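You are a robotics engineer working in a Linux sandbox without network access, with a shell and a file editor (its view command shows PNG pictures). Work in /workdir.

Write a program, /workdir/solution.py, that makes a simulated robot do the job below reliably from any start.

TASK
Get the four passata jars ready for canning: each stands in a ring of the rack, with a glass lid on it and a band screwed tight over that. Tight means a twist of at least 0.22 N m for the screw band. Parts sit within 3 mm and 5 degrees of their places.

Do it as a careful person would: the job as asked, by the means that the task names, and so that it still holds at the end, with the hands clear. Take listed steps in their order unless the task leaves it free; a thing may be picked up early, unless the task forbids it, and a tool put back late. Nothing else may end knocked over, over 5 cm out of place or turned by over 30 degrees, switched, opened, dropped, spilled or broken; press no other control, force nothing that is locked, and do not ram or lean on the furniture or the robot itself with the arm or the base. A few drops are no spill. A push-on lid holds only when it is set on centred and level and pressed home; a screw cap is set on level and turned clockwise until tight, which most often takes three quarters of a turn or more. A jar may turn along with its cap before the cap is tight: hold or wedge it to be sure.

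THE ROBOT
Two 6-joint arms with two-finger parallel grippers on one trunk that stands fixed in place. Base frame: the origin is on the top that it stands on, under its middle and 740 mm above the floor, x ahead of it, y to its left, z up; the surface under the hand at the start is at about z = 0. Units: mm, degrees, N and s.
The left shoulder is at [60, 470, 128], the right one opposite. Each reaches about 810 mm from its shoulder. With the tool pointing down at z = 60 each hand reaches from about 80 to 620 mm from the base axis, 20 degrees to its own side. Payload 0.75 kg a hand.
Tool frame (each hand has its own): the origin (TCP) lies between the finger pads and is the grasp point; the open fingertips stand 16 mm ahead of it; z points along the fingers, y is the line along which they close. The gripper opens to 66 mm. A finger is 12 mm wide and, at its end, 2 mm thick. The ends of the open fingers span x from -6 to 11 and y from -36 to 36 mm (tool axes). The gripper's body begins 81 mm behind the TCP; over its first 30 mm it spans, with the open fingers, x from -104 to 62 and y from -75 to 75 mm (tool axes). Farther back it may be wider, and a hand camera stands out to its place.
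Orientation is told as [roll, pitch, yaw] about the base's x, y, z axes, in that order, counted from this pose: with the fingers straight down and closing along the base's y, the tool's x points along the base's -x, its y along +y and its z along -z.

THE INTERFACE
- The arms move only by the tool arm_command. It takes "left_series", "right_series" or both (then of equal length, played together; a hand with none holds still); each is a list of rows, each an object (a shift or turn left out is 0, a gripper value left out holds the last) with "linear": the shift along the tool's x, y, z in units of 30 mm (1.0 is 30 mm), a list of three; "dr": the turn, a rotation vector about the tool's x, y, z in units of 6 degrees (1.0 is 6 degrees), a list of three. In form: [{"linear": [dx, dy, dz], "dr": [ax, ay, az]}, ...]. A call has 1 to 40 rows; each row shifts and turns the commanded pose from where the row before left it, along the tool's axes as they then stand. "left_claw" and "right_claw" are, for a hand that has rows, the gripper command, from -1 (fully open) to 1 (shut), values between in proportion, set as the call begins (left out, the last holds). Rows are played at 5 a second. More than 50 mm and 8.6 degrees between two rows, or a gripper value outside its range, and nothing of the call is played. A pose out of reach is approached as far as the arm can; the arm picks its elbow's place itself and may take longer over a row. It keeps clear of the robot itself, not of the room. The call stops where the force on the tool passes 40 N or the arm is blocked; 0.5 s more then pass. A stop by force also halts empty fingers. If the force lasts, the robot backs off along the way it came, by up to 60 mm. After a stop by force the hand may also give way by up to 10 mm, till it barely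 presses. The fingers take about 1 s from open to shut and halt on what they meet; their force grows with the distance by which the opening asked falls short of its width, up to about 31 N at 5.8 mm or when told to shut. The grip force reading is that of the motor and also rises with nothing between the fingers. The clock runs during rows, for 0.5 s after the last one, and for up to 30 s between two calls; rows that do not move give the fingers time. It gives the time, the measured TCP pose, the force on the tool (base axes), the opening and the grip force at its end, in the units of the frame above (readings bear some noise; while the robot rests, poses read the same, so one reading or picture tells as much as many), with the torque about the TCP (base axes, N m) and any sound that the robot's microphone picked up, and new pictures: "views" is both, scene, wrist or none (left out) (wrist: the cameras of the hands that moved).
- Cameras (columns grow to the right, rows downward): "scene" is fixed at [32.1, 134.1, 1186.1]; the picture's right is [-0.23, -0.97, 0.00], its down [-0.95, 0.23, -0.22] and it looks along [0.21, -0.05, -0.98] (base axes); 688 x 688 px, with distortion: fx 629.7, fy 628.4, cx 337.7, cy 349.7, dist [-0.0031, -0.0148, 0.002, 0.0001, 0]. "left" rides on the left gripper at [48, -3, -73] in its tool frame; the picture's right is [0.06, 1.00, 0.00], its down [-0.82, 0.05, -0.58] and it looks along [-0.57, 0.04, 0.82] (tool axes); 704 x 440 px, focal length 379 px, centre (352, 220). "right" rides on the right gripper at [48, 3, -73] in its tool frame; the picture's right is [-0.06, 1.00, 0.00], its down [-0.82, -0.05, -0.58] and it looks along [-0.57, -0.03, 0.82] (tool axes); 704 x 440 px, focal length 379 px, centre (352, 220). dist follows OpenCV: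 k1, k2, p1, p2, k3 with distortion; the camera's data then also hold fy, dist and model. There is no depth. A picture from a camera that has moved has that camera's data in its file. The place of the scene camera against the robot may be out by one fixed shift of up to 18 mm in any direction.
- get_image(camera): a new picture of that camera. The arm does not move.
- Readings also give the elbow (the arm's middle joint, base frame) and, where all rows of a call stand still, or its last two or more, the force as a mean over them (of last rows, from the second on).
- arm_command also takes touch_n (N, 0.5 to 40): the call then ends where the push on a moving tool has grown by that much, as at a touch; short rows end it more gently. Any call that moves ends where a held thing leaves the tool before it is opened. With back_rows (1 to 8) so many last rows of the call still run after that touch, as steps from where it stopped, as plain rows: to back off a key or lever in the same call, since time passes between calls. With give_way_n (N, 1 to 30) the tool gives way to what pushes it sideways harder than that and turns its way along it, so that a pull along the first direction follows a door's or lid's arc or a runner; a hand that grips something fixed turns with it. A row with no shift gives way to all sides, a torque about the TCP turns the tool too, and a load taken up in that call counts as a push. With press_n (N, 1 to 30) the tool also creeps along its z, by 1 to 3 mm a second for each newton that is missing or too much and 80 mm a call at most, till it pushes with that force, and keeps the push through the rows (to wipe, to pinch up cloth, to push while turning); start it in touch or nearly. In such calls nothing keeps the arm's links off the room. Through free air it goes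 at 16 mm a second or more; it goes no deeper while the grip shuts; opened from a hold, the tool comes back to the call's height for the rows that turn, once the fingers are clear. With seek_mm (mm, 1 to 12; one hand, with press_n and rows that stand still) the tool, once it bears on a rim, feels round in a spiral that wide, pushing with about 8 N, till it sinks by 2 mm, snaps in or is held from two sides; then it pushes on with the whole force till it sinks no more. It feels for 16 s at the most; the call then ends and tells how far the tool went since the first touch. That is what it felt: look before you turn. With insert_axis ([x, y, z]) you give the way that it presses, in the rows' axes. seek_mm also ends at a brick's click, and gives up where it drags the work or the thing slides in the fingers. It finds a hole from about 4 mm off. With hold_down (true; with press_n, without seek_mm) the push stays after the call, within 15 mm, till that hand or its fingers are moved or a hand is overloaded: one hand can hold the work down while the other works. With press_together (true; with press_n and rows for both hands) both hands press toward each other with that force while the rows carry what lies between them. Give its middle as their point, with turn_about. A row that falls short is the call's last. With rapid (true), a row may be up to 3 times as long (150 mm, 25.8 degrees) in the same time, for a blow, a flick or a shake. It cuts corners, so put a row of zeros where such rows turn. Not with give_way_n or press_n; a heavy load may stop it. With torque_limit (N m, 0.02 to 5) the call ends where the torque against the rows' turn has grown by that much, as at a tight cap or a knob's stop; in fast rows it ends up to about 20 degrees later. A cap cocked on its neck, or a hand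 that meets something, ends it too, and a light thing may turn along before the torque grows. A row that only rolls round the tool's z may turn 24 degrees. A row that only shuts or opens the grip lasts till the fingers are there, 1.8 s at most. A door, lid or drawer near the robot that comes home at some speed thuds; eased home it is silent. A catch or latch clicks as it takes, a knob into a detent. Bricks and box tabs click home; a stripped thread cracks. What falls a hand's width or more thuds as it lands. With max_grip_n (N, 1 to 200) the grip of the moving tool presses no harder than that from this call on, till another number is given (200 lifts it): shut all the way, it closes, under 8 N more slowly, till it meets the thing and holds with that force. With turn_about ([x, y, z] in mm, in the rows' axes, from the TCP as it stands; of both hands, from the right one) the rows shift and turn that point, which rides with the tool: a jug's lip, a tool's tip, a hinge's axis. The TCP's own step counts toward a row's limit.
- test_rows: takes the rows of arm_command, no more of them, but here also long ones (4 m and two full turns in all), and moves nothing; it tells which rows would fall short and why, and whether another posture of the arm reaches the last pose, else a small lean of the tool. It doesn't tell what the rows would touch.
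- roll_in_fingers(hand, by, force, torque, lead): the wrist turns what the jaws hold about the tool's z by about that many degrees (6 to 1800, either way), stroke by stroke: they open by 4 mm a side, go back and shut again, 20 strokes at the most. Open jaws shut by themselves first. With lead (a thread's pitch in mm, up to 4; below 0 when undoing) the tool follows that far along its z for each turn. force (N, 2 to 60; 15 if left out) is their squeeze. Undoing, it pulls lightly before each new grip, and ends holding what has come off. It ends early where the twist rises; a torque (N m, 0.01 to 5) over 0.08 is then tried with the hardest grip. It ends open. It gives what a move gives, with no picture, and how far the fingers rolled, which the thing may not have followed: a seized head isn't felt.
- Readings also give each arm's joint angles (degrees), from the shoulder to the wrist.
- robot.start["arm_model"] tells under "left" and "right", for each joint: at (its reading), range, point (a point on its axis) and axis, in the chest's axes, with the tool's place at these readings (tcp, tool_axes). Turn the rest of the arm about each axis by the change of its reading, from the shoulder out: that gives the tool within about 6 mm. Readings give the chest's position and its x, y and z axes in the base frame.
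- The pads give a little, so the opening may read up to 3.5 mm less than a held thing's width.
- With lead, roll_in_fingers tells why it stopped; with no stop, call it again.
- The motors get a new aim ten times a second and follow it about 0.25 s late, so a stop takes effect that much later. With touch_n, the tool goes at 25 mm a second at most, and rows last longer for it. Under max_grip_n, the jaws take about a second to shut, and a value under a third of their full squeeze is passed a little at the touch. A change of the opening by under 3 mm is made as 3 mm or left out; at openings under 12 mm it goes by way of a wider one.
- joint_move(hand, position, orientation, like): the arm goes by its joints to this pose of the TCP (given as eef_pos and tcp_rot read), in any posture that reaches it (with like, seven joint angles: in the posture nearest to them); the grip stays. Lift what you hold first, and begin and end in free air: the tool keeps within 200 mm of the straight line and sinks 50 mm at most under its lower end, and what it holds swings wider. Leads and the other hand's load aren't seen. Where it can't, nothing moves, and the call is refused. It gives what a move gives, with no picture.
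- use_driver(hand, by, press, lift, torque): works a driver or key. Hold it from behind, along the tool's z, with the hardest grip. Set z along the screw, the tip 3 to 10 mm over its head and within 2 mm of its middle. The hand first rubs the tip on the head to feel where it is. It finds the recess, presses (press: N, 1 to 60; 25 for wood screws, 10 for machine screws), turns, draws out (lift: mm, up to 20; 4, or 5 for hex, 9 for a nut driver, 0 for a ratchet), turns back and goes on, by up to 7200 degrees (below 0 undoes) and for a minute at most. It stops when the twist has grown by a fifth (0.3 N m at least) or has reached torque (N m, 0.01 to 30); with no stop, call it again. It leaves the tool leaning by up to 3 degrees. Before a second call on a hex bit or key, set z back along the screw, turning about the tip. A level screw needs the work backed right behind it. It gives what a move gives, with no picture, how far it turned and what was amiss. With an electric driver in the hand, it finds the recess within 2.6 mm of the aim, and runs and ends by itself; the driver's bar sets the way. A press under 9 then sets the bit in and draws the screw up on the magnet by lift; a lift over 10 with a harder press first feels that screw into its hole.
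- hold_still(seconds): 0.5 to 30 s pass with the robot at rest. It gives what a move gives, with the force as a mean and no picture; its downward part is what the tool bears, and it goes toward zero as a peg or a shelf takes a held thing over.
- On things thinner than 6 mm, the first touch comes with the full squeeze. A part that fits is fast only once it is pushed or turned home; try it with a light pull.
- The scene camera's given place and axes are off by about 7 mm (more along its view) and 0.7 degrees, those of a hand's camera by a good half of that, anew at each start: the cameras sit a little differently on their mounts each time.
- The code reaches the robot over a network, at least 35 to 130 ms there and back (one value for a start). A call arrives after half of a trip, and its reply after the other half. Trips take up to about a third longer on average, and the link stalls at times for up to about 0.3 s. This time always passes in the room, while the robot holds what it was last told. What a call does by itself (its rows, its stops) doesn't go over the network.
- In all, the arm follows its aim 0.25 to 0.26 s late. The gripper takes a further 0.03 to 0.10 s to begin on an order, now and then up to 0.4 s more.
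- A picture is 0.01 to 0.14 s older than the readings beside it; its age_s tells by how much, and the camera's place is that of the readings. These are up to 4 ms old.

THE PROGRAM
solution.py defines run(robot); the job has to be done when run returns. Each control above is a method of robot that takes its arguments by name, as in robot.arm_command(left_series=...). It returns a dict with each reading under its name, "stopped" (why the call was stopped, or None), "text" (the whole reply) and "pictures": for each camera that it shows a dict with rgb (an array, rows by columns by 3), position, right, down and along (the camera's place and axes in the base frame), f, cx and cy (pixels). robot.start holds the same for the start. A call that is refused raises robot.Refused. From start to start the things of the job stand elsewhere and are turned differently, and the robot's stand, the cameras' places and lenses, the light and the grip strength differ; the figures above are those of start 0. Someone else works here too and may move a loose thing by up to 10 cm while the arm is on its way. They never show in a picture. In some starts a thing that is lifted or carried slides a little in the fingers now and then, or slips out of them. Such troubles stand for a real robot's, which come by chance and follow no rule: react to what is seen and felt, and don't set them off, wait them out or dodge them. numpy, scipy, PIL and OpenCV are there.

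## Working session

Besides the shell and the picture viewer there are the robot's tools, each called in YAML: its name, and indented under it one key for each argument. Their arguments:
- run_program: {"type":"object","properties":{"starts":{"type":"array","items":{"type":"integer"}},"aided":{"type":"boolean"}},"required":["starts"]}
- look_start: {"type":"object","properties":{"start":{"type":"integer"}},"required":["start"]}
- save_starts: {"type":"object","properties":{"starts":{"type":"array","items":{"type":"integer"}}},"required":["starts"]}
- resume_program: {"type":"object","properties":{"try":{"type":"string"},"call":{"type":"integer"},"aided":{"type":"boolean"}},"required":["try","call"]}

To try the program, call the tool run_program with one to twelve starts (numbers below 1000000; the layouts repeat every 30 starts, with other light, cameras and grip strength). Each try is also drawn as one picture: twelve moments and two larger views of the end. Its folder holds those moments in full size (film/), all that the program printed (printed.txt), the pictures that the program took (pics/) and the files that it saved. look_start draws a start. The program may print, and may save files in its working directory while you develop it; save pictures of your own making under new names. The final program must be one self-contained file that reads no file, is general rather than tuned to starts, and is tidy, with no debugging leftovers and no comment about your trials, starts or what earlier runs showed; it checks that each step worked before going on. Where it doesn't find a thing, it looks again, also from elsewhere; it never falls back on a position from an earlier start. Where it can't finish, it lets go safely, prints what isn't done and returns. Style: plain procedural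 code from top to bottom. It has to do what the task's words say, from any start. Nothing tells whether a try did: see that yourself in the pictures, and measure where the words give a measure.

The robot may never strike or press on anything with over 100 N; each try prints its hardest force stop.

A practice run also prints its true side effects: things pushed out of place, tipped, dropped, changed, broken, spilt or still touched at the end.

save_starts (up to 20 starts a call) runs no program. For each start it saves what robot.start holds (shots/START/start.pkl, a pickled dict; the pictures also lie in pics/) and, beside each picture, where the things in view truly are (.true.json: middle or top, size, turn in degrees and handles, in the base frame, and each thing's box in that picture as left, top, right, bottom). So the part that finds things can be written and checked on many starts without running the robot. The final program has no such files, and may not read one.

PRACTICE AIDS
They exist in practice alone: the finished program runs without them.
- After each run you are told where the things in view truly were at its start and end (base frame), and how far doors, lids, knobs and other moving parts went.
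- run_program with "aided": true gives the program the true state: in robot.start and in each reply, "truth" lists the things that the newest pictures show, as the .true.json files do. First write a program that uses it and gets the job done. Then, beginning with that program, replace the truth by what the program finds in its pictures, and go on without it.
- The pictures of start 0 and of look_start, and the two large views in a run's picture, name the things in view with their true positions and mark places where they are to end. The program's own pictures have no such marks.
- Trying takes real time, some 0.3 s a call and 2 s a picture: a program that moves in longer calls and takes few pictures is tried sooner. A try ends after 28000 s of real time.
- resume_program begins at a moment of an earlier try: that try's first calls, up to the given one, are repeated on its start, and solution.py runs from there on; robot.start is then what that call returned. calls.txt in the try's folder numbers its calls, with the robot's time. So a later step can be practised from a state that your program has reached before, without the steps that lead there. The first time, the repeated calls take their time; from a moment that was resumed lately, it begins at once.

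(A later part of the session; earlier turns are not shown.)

run_program:
  starts: [30,31,32,33,34,35,36,38,40,41,43,44]
  aided: true

```text
start 30: the program ran to its end; ended at 5377 s after 2445 calls; force stops 0; side effects: none; picture: runs/025_start30/film.png
truly, at the start (base frame, mm): canning rack middle [361.0, 135.0, 31.0], turned 178.0 degrees; passata jar middle [86.0, 275.0, 48.0], turned 53.0 degrees; glass lid middle [170.0, 164.0, 8.0], turned 170.0 degrees; passata jar middle [267.0, 479.0, 48.0], turned 45.0 degrees; glass lid middle [240.0, -216.0, 8.0], turned -88.0 degrees; passata jar middle [332.0, 364.0, 48.0], turned -52.0 degrees; glass lid middle [509.0, -377.0, 8.0], turned 155.0 degrees; passata jar middle [364.0, 453.0, 48.0], turned -83.0 degrees; glass lid middle [161.0, -254.0, 8.0], turned 100.0 degrees; screw band middle [118.0, 75.0, 11.0], turned -16.0 degrees; screw band middle [391.0, -145.0, 11.0], turned -100.0 degrees; screw band middle [259.0, -95.0, 11.0], turned 44.0 degrees; screw band middle [325.0, -227.0, 11.0], turned -65.0 degrees; canner load leaflet middle [597.0, 88.0, 133.0], turned -92.0 degrees
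truly, at the end (base frame, mm): canning rack middle [361.0, 135.0, 31.0], turned 178.0 degrees; passata jar middle [406.0, 87.0, 54.0], turned 156.0 degrees; glass lid middle [407.0, 88.0, 102.0], turned -112.0 degrees; passata jar middle [314.0, 90.0, 54.0], turned 54.0 degrees; glass lid middle [313.0, 90.0, 102.0], turned 53.0 degrees; passata jar middle [263.0, 299.0, 27.0], turned -22.0 degrees; glass lid middle [509.0, -377.0, 8.0], turned 155.0 degrees; passata jar middle [409.0, 179.0, 54.0], turned -54.0 degrees; glass lid middle [409.0, 179.0, 102.0], turned -144.0 degrees; screw band middle [406.0, 87.0, 98.0], turned 169.0 degrees; screw band middle [409.0, 179.0, 98.0], turned -148.0 degrees; screw band middle [314.0, 90.0, 98.0], turned -51.0 degrees; screw band middle [325.0, -227.0, 11.0], turned -65.0 degrees; canner pot middle [595.0, 585.0, 80.0], turned -90.0 degrees
in row 7 (left hand): the held thing left the tool; the commanded pose is now the measured one
   found again jar [249.0, 297.0, 95.0] False True t 825.9 jar [263, 299, 27] y-22 t91 [-9, 63]
Setback: a jar is not where it was
   found again jar [246.0, 300.0, 95.0] False True t 1136.2 jar [263, 299, 27] y-22 t91 [-9, 63]
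Setback: a jar is not where it was
   found again jar [246.0, 300.0, 95.0] False True t 1349.3 jar [263, 299, 27] y-22 t91 [-9, 63]
Setback: a jar is not where it was
   found again jar [246.0, 294.0, 95.0] False True t 2399.8 jar [263, 299, 27] y-22 t91 [-9, 63]
Setback: a jar is not where it was
   found again jar [249.0, 306.0, 95.0] False True t 2610.7 jar [263, 299, 27] y-22 t91 [-9, 63]
Setback: a jar is not where it was
   found again jar [249.0, 306.0, 95.0] False True t 2805.3 jar [263, 299, 27] y-22 t91 [-9, 63]
Setback: a jar is not where it was
   found again jar [249.0, 306.0, 95.0] False True t 3107.3 jar [263, 299, 27] y-22 t91 [-9, 63]
Setback: a jar is not where it was
   found again jar [249.0, 309.0, 95.0] False True t 3302.0 jar [263, 299, 27] y-22 t91 [-9, 63]
Setback: a jar is not where it was
   found again jar [249.0, 306.0, 95.0] False True t 3495.8 jar [263, 299, 27] y-22 t91 [-9, 63]
Setback: a jar is not where it was
   found again jar [249.0, 306.0, 95.0] False True t 3691.1 jar [263, 299, 27] y-22 t91 [-9, 63]
Setback: a jar is not where it was
   found again jar [249.0, 309.0, 95.0] False True t 3886.1 jar [263, 299, 27] y-22 t91 [-9, 63]
Setback: a jar is not where it was
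   found again jar [249.0, 306.0, 95.0] False True t 4080.6 jar [263, 299, 27] y-22 t91 [-9, 63]
Setback: a jar is not where it was
   found again jar [249.0, 306.0, 95.0] False True t 4383.2 jar [263, 299, 27] y-22 t91 [-9, 63]
Setback: a jar is not where it was
   found again jar [249.0, 309.0, 95.0] False True t 4578.1 jar [263, 299, 27] y-22 t91 [-9, 63]
Setback: a jar is not where it was
   found again jar [246.0, 297.0, 95.0] False True t 4773.0 jar [263, 299, 27] y-22 t91 [-9, 63]
Setback: a jar is not where it was
   found again jar [249.0, 306.0, 95.0] False True t 4983.4 jar [263, 299, 27] y-22 t91 [-9, 63]
Setback: a jar is not where it was
   found again jar [249.0, 309.0, 95.0] False True t 5176.4 jar [263, 299, 27] y-22 t91 [-9, 63]
Setback: a jar is not where it was
   found again jar [249.0, 309.0, 95.0] False True t 5369.8 jar [263, 299, 27] y-22 t91 [-9, 63]
3 of 4 jars stand closed in the rack.
Not done: a jar has no lid

start 31: the program ran to its end; ended at 1940 s after 889 calls; force stops 0; side effects: none; picture: runs/025_start31/film.png
truly, at the start (base frame, mm): canning rack middle [332.0, 124.0, 31.0], turned -96.0 degrees; passata jar middle [203.0, 347.0, 48.0], turned -178.0 degrees; glass lid middle [144.0, 127.0, 8.0], turned -87.0 degrees; passata jar middle [312.0, 438.0, 48.0], turned 108.0 degrees; glass lid middle [256.0, -192.0, 8.0], turned 81.0 degrees; passata jar middle [430.0, 296.0, 48.0], turned -32.0 degrees; glass lid middle [423.0, -401.0, 8.0], turned -35.0 degrees; passata jar middle [359.0, 533.0, 48.0], turned 100.0 degrees; glass lid middle [477.0, -212.0, 8.0], turned -160.0 degrees; screw band middle [325.0, -71.0, 11.0], turned 152.0 degrees; screw band middle [375.0, -254.0, 11.0], turned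 154.0 degrees; screw band middle [98.0, -273.0, 11.0], turned 35.0 degrees; screw band middle [147.0, -175.0, 11.0], turned 12.0 degrees; canner load leaflet middle [598.0, 98.0, 133.0], turned -86.0 degrees
truly, at the end (base frame, mm): canning rack middle [332.0, 124.0, 31.0], turned -96.0 degrees; passata jar middle [374.0, 73.0, 54.0], turned -133.0 degrees; glass lid middle [374.0, 73.0, 102.0], turned 19.0 degrees; passata jar middle [384.0, 165.0, 54.0], turned 148.0 degrees; glass lid middle [283.0, 84.0, 102.0], turned -173.0 degrees; passata jar middle [283.0, 83.0, 54.0], turned 31.0 degrees; glass lid middle [291.0, 174.0, 102.0], turned 145.0 degrees; passata jar middle [292.0, 174.0, 54.0], turned 123.0 degrees; glass lid middle [384.0, 165.0, 102.0], turned 9.0 degrees; screw band middle [283.0, 83.0, 98.0], turned 86.0 degrees; screw band middle [292.0, 174.0, 98.0], turned 109.0 degrees; screw band middle [384.0, 165.0, 98.0], turned -58.0 degrees; screw band middle [374.0, 73.0, 98.0], turned -98.0 degrees; canner pot middle [595.0, 585.0, 80.0], turned -90.0 degrees; oak stave middle [100.0, -870.0, 56.0], turned -90.0 degrees
Setback: a jar is not where it was
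   found again jar [268.0, 343.0, 95.0] False True t 305.9 jar [271, 337, 48] y-179 t0 [0, 95]
4 of 4 jars stand closed in the rack.

start 32: the program ran to its end; ended at 1814 s after 873 calls; force stops 0; side effects: none; picture: runs/025_start32/film.png
truly, at the start (base frame, mm): canning rack middle [353.0, -89.0, 31.0], turned -78.0 degrees; passata jar middle [331.0, 114.0, 48.0], turned -100.0 degrees; glass lid middle [274.0, -479.0, 8.0], turned -14.0 degrees; passata jar middle [212.0, 276.0, 48.0], turned 31.0 degrees; glass lid middle [514.0, -587.0, 8.0], turned 27.0 degrees; passata jar middle [315.0, 238.0, 48.0], turned -37.0 degrees; glass lid middle [448.0, -423.0, 8.0], turned -65.0 degrees; passata jar middle [111.0, 44.0, 48.0], turned -152.0 degrees; glass lid middle [171.0, -85.0, 8.0], turned 4.0 degrees; screw band middle [65.0, -120.0, 11.0], turned -63.0 degrees; screw band middle [349.0, -607.0, 11.0], turned 173.0 degrees; screw band middle [241.0, -303.0, 11.0], turned -78.0 degrees; screw band middle [346.0, -279.0, 11.0], turned 39.0 degrees; canner pot middle [595.0, 385.0, 80.0], turned -90.0 degrees; canner load leaflet middle [615.0, -37.0, 133.0], turned -93.0 degrees
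truly, at the end (base frame, mm): canning rack middle [353.0, -89.0, 31.0], turned -78.0 degrees; passata jar middle [408.0, -123.0, 54.0], turned -75.0 degrees; glass lid middle [408.0, -123.0, 102.0], turned 117.0 degrees; passata jar middle [299.0, -54.0, 54.0], turned 60.0 degrees; glass lid middle [319.0, -142.0, 102.0], turned 164.0 degrees; passata jar middle [319.0, -142.0, 54.0], turned -29.0 degrees; glass lid middle [299.0, -53.0, 102.0], turned 58.0 degrees; passata jar middle [390.0, -33.0, 54.0], turned -108.0 degrees; glass lid middle [389.0, -33.0, 102.0], turned 29.0 degrees; screw band middle [390.0, -33.0, 98.0], turned 150.0 degrees; screw band middle [319.0, -142.0, 98.0], turned 144.0 degrees; screw band middle [408.0, -123.0, 98.0], turned -176.0 degrees; screw band middle [299.0, -54.0, 98.0], turned -77.0 degrees; canner pot middle [595.0, 385.0, 80.0], turned -90.0 degrees
4 of 4 jars stand closed in the rack.

start 33: the program ran to its end; ended at 1879 s after 896 calls; force stops 0; side effects: none; picture: runs/025_start33/film.png
truly, at the start (base frame, mm): canning rack middle [369.0, 139.0, 31.0], turned -92.0 degrees; passata jar middle [252.0, 522.0, 48.0], turned 126.0 degrees; glass lid middle [409.0, -96.0, 8.0], turned 137.0 degrees; passata jar middle [156.0, 221.0, 48.0], turned -156.0 degrees; glass lid middle [155.0, 97.0, 8.0], turned -151.0 degrees; passata jar middle [376.0, 386.0, 48.0], turned 38.0 degrees; glass lid middle [184.0, -290.0, 8.0], turned 167.0 degrees; passata jar middle [380.0, 568.0, 48.0], turned 147.0 degrees; glass lid middle [66.0, -96.0, 8.0], turned -145.0 degrees; screw band middle [326.0, -56.0, 11.0], turned 80.0 degrees; screw band middle [297.0, -195.0, 11.0], turned 30.0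 degrees; screw band middle [227.0, -78.0, 11.0], turned 112.0 degrees; screw band middle [563.0, -246.0, 11.0], turned 19.0 degrees; canner load leaflet middle [593.0, 90.0, 133.0], turned -88.0 degrees
truly, at the end (base frame, mm): canning rack middle [369.0, 139.0, 31.0], turned -92.0 degrees; passata jar middle [321.0, 95.0, 54.0], turned 140.0 degrees; glass lid middle [322.0, 95.0, 102.0], turned -84.0 degrees; passata jar middle [415.0, 92.0, 54.0], turned -71.0 degrees; glass lid middle [414.0, 92.0, 102.0], turned -60.0 degrees; passata jar middle [417.0, 183.0, 54.0], turned 88.0 degrees; glass lid middle [325.0, 185.0, 102.0], turned -64.0 degrees; passata jar middle [326.0, 186.0, 54.0], turned 161.0 degrees; glass lid middle [417.0, 184.0, 102.0], turned -24.0 degrees; screw band middle [417.0, 183.0, 98.0], turned -31.0 degrees; screw band middle [321.0, 95.0, 98.0], turned -39.0 degrees; screw band middle [415.0, 92.0, 98.0], turned 30.0 degrees; screw band middle [326.0, 186.0, 98.0], turned -16.0 degrees; canner pot middle [595.0, 585.0, 80.0], turned -90.0 degrees
Setback: a band is not where it was
   found again band [228.3, -66.1, 20.2] False True t 759.3 band [228, -62, 11] y80 t0 [0, 21]
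4 of 4 jars stand closed in the rack.

start 34: the program ran to its end; ended at 1897 s after 883 calls; force stops 0; side effects: none; picture: runs/025_start34/film.png
truly, at the start (base frame, mm): canning rack middle [302.0, 39.0, 31.0], turned -88.0 degrees; passata jar middle [140.0, 165.0, 48.0], turned -96.0 degrees; glass lid middle [138.0, -328.0, 8.0], turned 132.0 degrees; passata jar middle [335.0, 334.0, 48.0], turned -24.0 degrees; glass lid middle [114.0, -144.0, 8.0], turned -160.0 degrees; passata jar middle [403.0, 219.0, 48.0], turned -144.0 degrees; glass lid middle [206.0, -228.0, 8.0], turned -97.0 degrees; passata jar middle [203.0, 329.0, 48.0], turned -12.0 degrees; glass lid middle [464.0, -312.0, 8.0], turned 35.0 degrees; screw band middle [245.0, -138.0, 11.0], turned -63.0 degrees; screw band middle [382.0, -166.0, 11.0], turned -4.0 degrees; screw band middle [323.0, -256.0, 11.0], turned 78.0 degrees; screw band middle [395.0, -409.0, 11.0], turned -116.0 degrees; canner load leaflet middle [608.0, 36.0, 133.0], turned -95.0 degrees
truly, at the end (base frame, mm): canning rack middle [302.0, 39.0, 31.0], turned -88.0 degrees; passata jar middle [350.0, -6.0, 54.0], turned -41.0 degrees; glass lid middle [347.0, 86.0, 102.0], turned -121.0 degrees; passata jar middle [255.0, 82.0, 54.0], turned 25.0 degrees; glass lid middle [349.0, -6.0, 102.0], turned -99.0 degrees; passata jar middle [257.0, -8.0, 54.0], turned -98.0 degrees; glass lid middle [256.0, -8.0, 102.0], turned 18.0 degrees; passata jar middle [347.0, 85.0, 54.0], turned 43.0 degrees; glass lid middle [254.0, 83.0, 102.0], turned -170.0 degrees; screw band middle [350.0, -6.0, 98.0], turned 176.0 degrees; screw band middle [257.0, -8.0, 98.0], turned -67.0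 degrees; screw band middle [347.0, 85.0, 98.0], turned 21.0 degrees; screw band middle [255.0, 82.0, 98.0], turned -123.0 degrees; canner pot middle [595.0, 485.0, 80.0], turned -90.0 degrees
4 of 4 jars stand closed in the rack.

start 35: the program ran to its end; ended at 2175 s after 1030 calls; force stops 0; side effects: none; picture: runs/025_start35/film.png
truly, at the start (base frame, mm): canning rack middle [320.0, -65.0, 31.0], turned -90.0 degrees; passata jar middle [171.0, 120.0, 48.0], turned 94.0 degrees; glass lid middle [530.0, -365.0, 8.0], turned -91.0 degrees; passata jar middle [203.0, 323.0, 48.0], turned -59.0 degrees; glass lid middle [379.0, -259.0, 8.0], turned 150.0 degrees; passata jar middle [334.0, 112.0, 48.0], turned 20.0 degrees; glass lid middle [21.0, -166.0, 8.0], turned 160.0 degrees; passata jar middle [399.0, 217.0, 48.0], turned -180.0 degrees; glass lid middle [204.0, -360.0, 8.0], turned -37.0 degrees; screw band middle [154.0, -217.0, 11.0], turned 41.0 degrees; screw band middle [287.0, -353.0, 11.0], turned 171.0 degrees; screw band middle [287.0, -561.0, 11.0], turned 157.0 degrees; screw band middle [400.0, -416.0, 11.0], turned -12.0 degrees; canner load leaflet middle [542.0, -46.0, 133.0], turned -88.0 degrees
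truly, at the end (base frame, mm): canning rack middle [320.0, -65.0, 31.0], turned -90.0 degrees; passata jar middle [367.0, -19.0, 54.0], turned 149.0 degrees; glass lid middle [274.0, -110.0, 102.0], turned 66.0 degrees; passata jar middle [274.0, -110.0, 54.0], turned -57.0 degrees; glass lid middle [273.0, -20.0, 102.0], turned 109.0 degrees; passata jar middle [273.0, -19.0, 54.0], turned 28.0 degrees; glass lid middle [367.0, -19.0, 102.0], turned -132.0 degrees; passata jar middle [367.0, -110.0, 54.0], turned -156.0 degrees; glass lid middle [367.0, -110.0, 102.0], turned 38.0 degrees; screw band middle [367.0, -19.0, 98.0], turned -94.0 degrees; screw band middle [273.0, -19.0, 98.0], turned 83.0 degrees; screw band middle [274.0, -110.0, 98.0], turned 106.0 degrees; screw band middle [367.0, -110.0, 98.0], turned -96.0 degrees; canner pot middle [595.0, 385.0, 80.0], turned -90.0 degrees
Setback: a band does not go on its jar
   found again lid [162.9, 11.3, 104.0] False True t 521.6 jar [166, 10, 48] y89 t0 [0, 95] | lid [166, 10, 96] y170 t0 [88, 104]
4 of 4 jars stand closed in the rack.

start 36: the program ran to its end; ended at 1453 s after 699 calls; force stops 0; side effects: passata band2 is still touched; picture: runs/025_start36/film.png
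truly, at the start (base frame, mm): canning rack middle [355.0, 12.0, 31.0], turned -79.0 degrees; passata jar middle [197.0, 187.0, 48.0], turned 88.0 degrees; glass lid middle [452.0, -265.0, 8.0], turned 60.0 degrees; passata jar middle [333.0, 348.0, 48.0], turned -16.0 degrees; glass lid middle [185.0, -73.0, 8.0], turned 178.0 degrees; passata jar middle [399.0, 242.0, 48.0], turned 5.0 degrees; glass lid middle [458.0, -450.0, 8.0], turned -138.0 degrees; passata jar middle [227.0, 323.0, 48.0], turned 13.0 degrees; glass lid middle [276.0, -519.0, 8.0], turned 25.0 degrees; screw band middle [271.0, -193.0, 11.0], turned -104.0 degrees; screw band middle [229.0, -352.0, 11.0], turned 58.0 degrees; screw band middle [116.0, -157.0, 11.0], turned -84.0 degrees; screw band middle [342.0, -355.0, 11.0], turned 132.0 degrees; canner load leaflet middle [600.0, 22.0, 133.0], turned -93.0 degrees
truly, at the end (base frame, mm): canning rack middle [355.0, 12.0, 31.0], turned -79.0 degrees; passata jar middle [410.0, -24.0, 54.0], turned 130.0 degrees; glass lid middle [393.0, 65.0, 102.0], turned -10.0 degrees; passata jar middle [333.0, 348.0, 48.0], turned -16.0 degrees; glass lid middle [409.0, -24.0, 102.0], turned -168.0 degrees; passata jar middle [153.0, -6.0, 111.0], turned 37.0 degrees; glass lid middle [458.0, -450.0, 8.0], turned -138.0 degrees; passata jar middle [392.0, 65.0, 54.0], turned 88.0 degrees; glass lid middle [154.0, -6.0, 160.0], turned -171.0 degrees; screw band middle [392.0, 65.0, 98.0], turned -168.0 degrees; screw band middle [153.0, -6.0, 156.0], turned -9.0 degrees; screw band middle [410.0, -24.0, 98.0], turned 128.0 degrees; screw band middle [342.0, -355.0, 11.0], turned 132.0 degrees; canner load leaflet middle [600.0, 22.0, 133.0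], turned -93.0 degrees
  STOP t 702.5 call 333 ['play', 'follow', 'follow', 'move', 'travel', 'go_to'] stopped in row 6 (right hand): the held thing left the tool; the comma
Setback: the right arm was stopped: stopped in row 6 (right hand): the held thing left the tool; the commanded pose is now the measured one
   found again lid [464.2, -228.6, 16.0] False True t 734.8 lid [464, -234, 8] y59 t0 [0, 16]
  STOP t 956.5 call 449 ['play', 'follow', 'follow', 'move', 'lift', 'g'] stopped in row 11 (right hand): the held thing left the tool; the commanded 
Setback: the right arm was stopped: stopped in row 11 (right hand): the held thing left the tool; the commanded pose is now the measured one
   found again band [158.3, -12.4, 103.1] False True t 993.4 lid [160, -13, 96] y-36 t0 [88, 104] | jar [159, -13, 48] y61 t0 [0, 95] | band [159, -13
Setback: the left arm cannot reach [155. 141.  92.]
While clearing the hands: the left arm cannot reach [155. 141.  92.]
While clearing the hands: the left arm cannot reach [155. 141.  92.]
While clearing the hands: the left arm cannot reach [155. 141.  92.]
While clearing the hands: the left arm cannot reach [155. 141.  92.]
While clearing the hands: the left arm cannot reach [155. 141.  92.]
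While clearing the hands: the left arm cannot reach [155. 141.  92.]
While clearing the hands: the left arm cannot reach [155. 141.  92.]
While clearing the hands: the left arm cannot reach [155. 141.  92.]
While clearing the hands: the left arm cannot reach [155. 141.  92.]
While clearing the hands: the left arm cannot reach [155. 141.  92.]
While clearing the hands: the left arm cannot reach [155. 141.  92.]
While clearing the hands: the left arm cannot reach [155. 141.  92.]
2 of 4 jars stand closed in the rack.
Not done: a jar is closed but not in the rack
Not done: a jar has no lid

start 38: the program ran to its end; ended at 1862 s after 904 calls; force stops 0; side effects: none; picture: runs/025_start38/film.png
truly, at the start (base frame, mm): canning rack middle [332.0, 29.0, 31.0], turned -83.0 degrees; passata jar middle [431.0, 280.0, 48.0], turned -120.0 degrees; glass lid middle [262.0, -407.0, 8.0], turned -36.0 degrees; passata jar middle [210.0, 339.0, 48.0], turned 76.0 degrees; glass lid middle [155.0, 105.0, 8.0], turned 21.0 degrees; passata jar middle [329.0, 231.0, 48.0], turned -69.0 degrees; glass lid middle [453.0, -165.0, 8.0], turned -171.0 degrees; passata jar middle [312.0, 489.0, 48.0], turned -151.0 degrees; glass lid middle [289.0, -134.0, 8.0], turned 71.0 degrees; screw band middle [284.0, -319.0, 11.0], turned 65.0 degrees; screw band middle [488.0, -387.0, 11.0], turned 49.0 degrees; screw band middle [207.0, -231.0, 11.0], turned 37.0 degrees; screw band middle [556.0, -178.0, 11.0], turned -138.0 degrees; canner load leaflet middle [604.0, 133.0, 133.0], turned -92.0 degrees
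truly, at the end (base frame, mm): canning rack middle [332.0, 29.0, 31.0], turned -83.0 degrees; passata jar middle [371.0, 80.0, 54.0], turned -65.0 degrees; glass lid middle [280.0, 69.0, 102.0], turned 132.0 degrees; passata jar middle [291.0, -21.0, 54.0], turned 81.0 degrees; glass lid middle [385.0, -11.0, 102.0], turned 105.0 degrees; passata jar middle [384.0, -11.0, 54.0], turned -1.0 degrees; glass lid middle [372.0, 81.0, 102.0], turned 2.0 degrees; passata jar middle [281.0, 68.0, 54.0], turned -123.0 degrees; glass lid middle [291.0, -21.0, 102.0], turned 106.0 degrees; screw band middle [291.0, -21.0, 98.0], turned -38.0 degrees; screw band middle [281.0, 68.0, 98.0], turned 24.0 degrees; screw band middle [384.0, -11.0, 98.0], turned -45.0 degrees; screw band middle [371.0, 80.0, 98.0], turned -108.0 degrees; canner pot middle [595.0, 535.0, 80.0], turned -90.0 degrees
4 of 4 jars stand closed in the rack.

start 40: the program ran to its end; ended at 1908 s after 888 calls; force stops 0; side effects: none; picture: runs/025_start40/film.png
truly, at the start (base frame, mm): canning rack middle [345.0, 39.0, 31.0], turned -92.0 degrees; passata jar middle [98.0, 149.0, 48.0], turned -61.0 degrees; glass lid middle [162.0, -111.0, 8.0], turned -9.0 degrees; passata jar middle [403.0, 216.0, 48.0], turned -103.0 degrees; glass lid middle [173.0, -268.0, 8.0], turned -106.0 degrees; passata jar middle [250.0, 346.0, 48.0], turned 25.0 degrees; glass lid middle [449.0, -148.0, 8.0], turned 152.0 degrees; passata jar middle [374.0, 308.0, 48.0], turned -47.0 degrees; glass lid middle [351.0, -292.0, 8.0], turned 131.0 degrees; screw band middle [453.0, -239.0, 11.0], turned 6.0 degrees; screw band middle [345.0, -455.0, 11.0], turned 67.0 degrees; screw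 band middle [279.0, -146.0, 11.0], turned 162.0 degrees; screw band middle [156.0, -355.0, 11.0], turned 176.0 degrees; canner load leaflet middle [616.0, 50.0, 133.0], turned -93.0 degrees
truly, at the end (base frame, mm): canning rack middle [345.0, 39.0, 31.0], turned -92.0 degrees; passata jar middle [390.0, -7.0, 54.0], turned -1.0 degrees; glass lid middle [390.0, -7.0, 102.0], turned 44.0 degrees; passata jar middle [298.0, -6.0, 54.0], turned -48.0 degrees; glass lid middle [298.0, -5.0, 102.0], turned 6.0 degrees; passata jar middle [394.0, 83.0, 54.0], turned 75.0 degrees; glass lid middle [393.0, 84.0, 102.0], turned 163.0 degrees; passata jar middle [301.0, 86.0, 54.0], turned 7.0 degrees; glass lid middle [301.0, 86.0, 102.0], turned -63.0 degrees; screw band middle [394.0, 83.0, 98.0], turned -7.0 degrees; screw band middle [301.0, 86.0, 98.0], turned 57.0 degrees; screw band middle [390.0, -7.0, 98.0], turned 37.0 degrees; screw band middle [298.0, -6.0, 98.0], turned 113.0 degrees; canner pot middle [595.0, 485.0, 80.0], turned -90.0 degrees
Setback: a lid is not where it was
   found again lid [415.0, -356.0, 16.0] False True t 1542.5 lid [416, -353, 8] y131 t0 [0, 16]
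4 of 4 jars stand closed in the rack.

start 41: the program ran to its end; ended at 1985 s after 921 calls; force stops 0; side effects: none; picture: runs/025_start41/film.png
truly, at the start (base frame, mm): canning rack middle [335.0, 141.0, 31.0], turned -83.0 degrees; passata jar middle [297.0, 361.0, 48.0], turned 149.0 degrees; glass lid middle [304.0, -97.0, 8.0], turned 46.0 degrees; passata jar middle [88.0, 112.0, 48.0], turned 48.0 degrees; glass lid middle [266.0, -18.0, 8.0], turned -8.0 degrees; passata jar middle [97.0, 248.0, 48.0], turned -107.0 degrees; glass lid middle [429.0, -59.0, 8.0], turned -137.0 degrees; passata jar middle [227.0, 467.0, 48.0], turned 40.0 degrees; glass lid middle [291.0, -182.0, 8.0], turned 159.0 degrees; screw band middle [489.0, -315.0, 11.0], turned 18.0 degrees; screw band middle [125.0, -160.0, 11.0], turned -14.0 degrees; screw band middle [435.0, -182.0, 11.0], turned 134.0 degrees; screw band middle [316.0, -346.0, 11.0], turned 27.0 degrees; canner load leaflet middle [586.0, 176.0, 133.0], turned -93.0 degrees
truly, at the end (base frame, mm): canning rack middle [335.0, 141.0, 31.0], turned -83.0 degrees; passata jar middle [375.0, 192.0, 54.0], turned -154.0 degrees; glass lid middle [295.0, 89.0, 102.0], turned 165.0 degrees; passata jar middle [386.0, 101.0, 54.0], turned 166.0 degrees; glass lid middle [387.0, 102.0, 102.0], turned 130.0 degrees; passata jar middle [294.0, 89.0, 54.0], turned -5.0 degrees; glass lid middle [375.0, 192.0, 102.0], turned -138.0 degrees; passata jar middle [284.0, 181.0, 54.0], turned 75.0 degrees; glass lid middle [284.0, 181.0, 102.0], turned -47.0 degrees; screw band middle [284.0, 181.0, 98.0], turned 5.0 degrees; screw band middle [386.0, 101.0, 98.0], turned -106.0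 degrees; screw band middle [294.0, 89.0, 98.0], turned 86.0 degrees; screw band middle [375.0, 192.0, 98.0], turned -1.0 degrees; canner pot middle [595.0, 585.0, 80.0], turned -90.0 degrees
  STOP t 1105.0 call 511 ['play', 'follow', 'follow', 'move', 'travel', 'go_to'] stopped in row 6 (left hand): the held thing left the tool; the comma
Setback: the left arm was stopped: stopped in row 6 (left hand): the held thing left the tool; the commanded pose is now the measured one
   found again jar [297.8, 356.0, 95.0] False True t 1129.0 jar [300, 359, 48] y152 t0 [0, 95]
Setback: a lid is not where it was
   found again lid [319.0, -251.0, 16.0] False True t 1217.7 lid [321, -254, 8] y164 t0 [0, 16]
4 of 4 jars stand closed in the rack.

start 43: the program ran to its end; ended at 1976 s after 944 calls; force stops 0; side effects: none; picture: runs/025_start43/film.png
truly, at the start (base frame, mm): canning rack middle [369.0, 155.0, 31.0], turned 84.0 degrees; passata jar middle [247.0, 435.0, 48.0], turned 155.0 degrees; glass lid middle [171.0, -60.0, 8.0], turned -121.0 degrees; passata jar middle [294.0, 322.0, 48.0], turned -99.0 degrees; glass lid middle [200.0, -151.0, 8.0], turned -87.0 degrees; passata jar middle [429.0, 335.0, 48.0], turned -176.0 degrees; glass lid middle [363.0, -45.0, 8.0], turned 30.0 degrees; passata jar middle [391.0, 570.0, 48.0], turned 150.0 degrees; glass lid middle [285.0, -146.0, 8.0], turned 162.0 degrees; screw band middle [158.0, 175.0, 11.0], turned -38.0 degrees; screw band middle [546.0, -343.0, 11.0], turned -160.0 degrees; screw band middle [248.0, -277.0, 11.0], turned 161.0 degrees; screw band middle [528.0, -211.0, 11.0], turned 80.0 degrees; canner load leaflet middle [607.0, 130.0, 133.0], turned -87.0 degrees
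truly, at the end (base frame, mm): canning rack middle [369.0, 155.0, 31.0], turned 84.0 degrees; passata jar middle [318.0, 115.0, 54.0], turned 174.0 degrees; glass lid middle [410.0, 103.0, 102.0], turned -20.0 degrees; passata jar middle [411.0, 103.0, 54.0], turned -29.0 degrees; glass lid middle [420.0, 195.0, 102.0], turned 51.0 degrees; passata jar middle [420.0, 194.0, 54.0], turned -150.0 degrees; glass lid middle [328.0, 204.0, 102.0], turned 167.0 degrees; passata jar middle [328.0, 204.0, 54.0], turned 154.0 degrees; glass lid middle [317.0, 115.0, 102.0], turned -91.0 degrees; screw band middle [411.0, 103.0, 98.0], turned 166.0 degrees; screw band middle [328.0, 204.0, 98.0], turned 175.0 degrees; screw band middle [420.0, 194.0, 98.0], turned 105.0 degrees; screw band middle [318.0, 115.0, 98.0], turned 36.0 degrees; canner pot middle [595.0, 585.0, 80.0], turned -90.0 degrees
Setback: a band is not where it was
   found again band [196.0, 160.0, 21.0] False True t 382.4 band [208, 157, 11] y-37 t0 [0, 21]
Setback: the rack is not where it was
4 of 4 jars stand closed in the rack.

start 44: the program ran to its end; ended at 1828 s after 885 calls; force stops 0; side effects: none; picture: runs/025_start44/film.png
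truly, at the start (base frame, mm): canning rack middle [326.0, 168.0, 31.0], turned 10.0 degrees; passata jar middle [202.0, 353.0, 48.0], turned -40.0 degrees; glass lid middle [154.0, 33.0, 8.0], turned 93.0 degrees; passata jar middle [294.0, 372.0, 48.0], turned -92.0 degrees; glass lid middle [282.0, -81.0, 8.0], turned -19.0 degrees; passata jar middle [410.0, 346.0, 48.0], turned -33.0 degrees; glass lid middle [12.0, -183.0, 8.0], turned -169.0 degrees; passata jar middle [392.0, 569.0, 48.0], turned -150.0 degrees; glass lid middle [317.0, -368.0, 8.0], turned -103.0 degrees; screw band middle [397.0, -33.0, 11.0], turned -1.0 degrees; screw band middle [270.0, -170.0, 11.0], turned -135.0 degrees; screw band middle [399.0, -295.0, 11.0], turned -109.0 degrees; screw band middle [438.0, -200.0, 11.0], turned 63.0 degrees; canner load leaflet middle [588.0, 77.0, 133.0], turned -83.0 degrees
truly, at the end (base frame, mm): canning rack middle [326.0, 168.0, 31.0], turned 10.0 degrees; passata jar middle [380.0, 130.0, 54.0], turned 34.0 degrees; glass lid middle [290.0, 114.0, 102.0], turned -166.0 degrees; passata jar middle [289.0, 114.0, 54.0], turned -47.0 degrees; glass lid middle [381.0, 130.0, 102.0], turned 64.0 degrees; passata jar middle [364.0, 220.0, 54.0], turned 20.0 degrees; glass lid middle [364.0, 220.0, 102.0], turned -81.0 degrees; passata jar middle [273.0, 204.0, 54.0], turned -126.0 degrees; glass lid middle [273.0, 204.0, 102.0], turned 72.0 degrees; screw band middle [380.0, 130.0, 98.0], turned -78.0 degrees; screw band middle [289.0, 114.0, 98.0], turned 144.0 degrees; screw band middle [273.0, 204.0, 98.0], turned -142.0 degrees; screw band middle [364.0, 220.0, 98.0], turned 4.0 degrees; canner pot middle [595.0, 585.0, 80.0], turned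 -90.0 degrees
4 of 4 jars stand closed in the rack.
```

```bash
cd /workdir; ls; wc -l src/*.py; ls tries 2>/dev/null | tail -20
```

```text
__pycache__
dev
pics
runs
shots
solution.py
src
start0
view
  137 src/p1_kin.py
  131 src/p2_motion.py
  145 src/p3_view.py
  200 src/p4_parts.py
  224 src/p5_space.py
   62 src/p6_survey.py
  270 src/p7_carry.py
  319 src/p8_job.py
  194 src/p9_run.py
 1682 total
```

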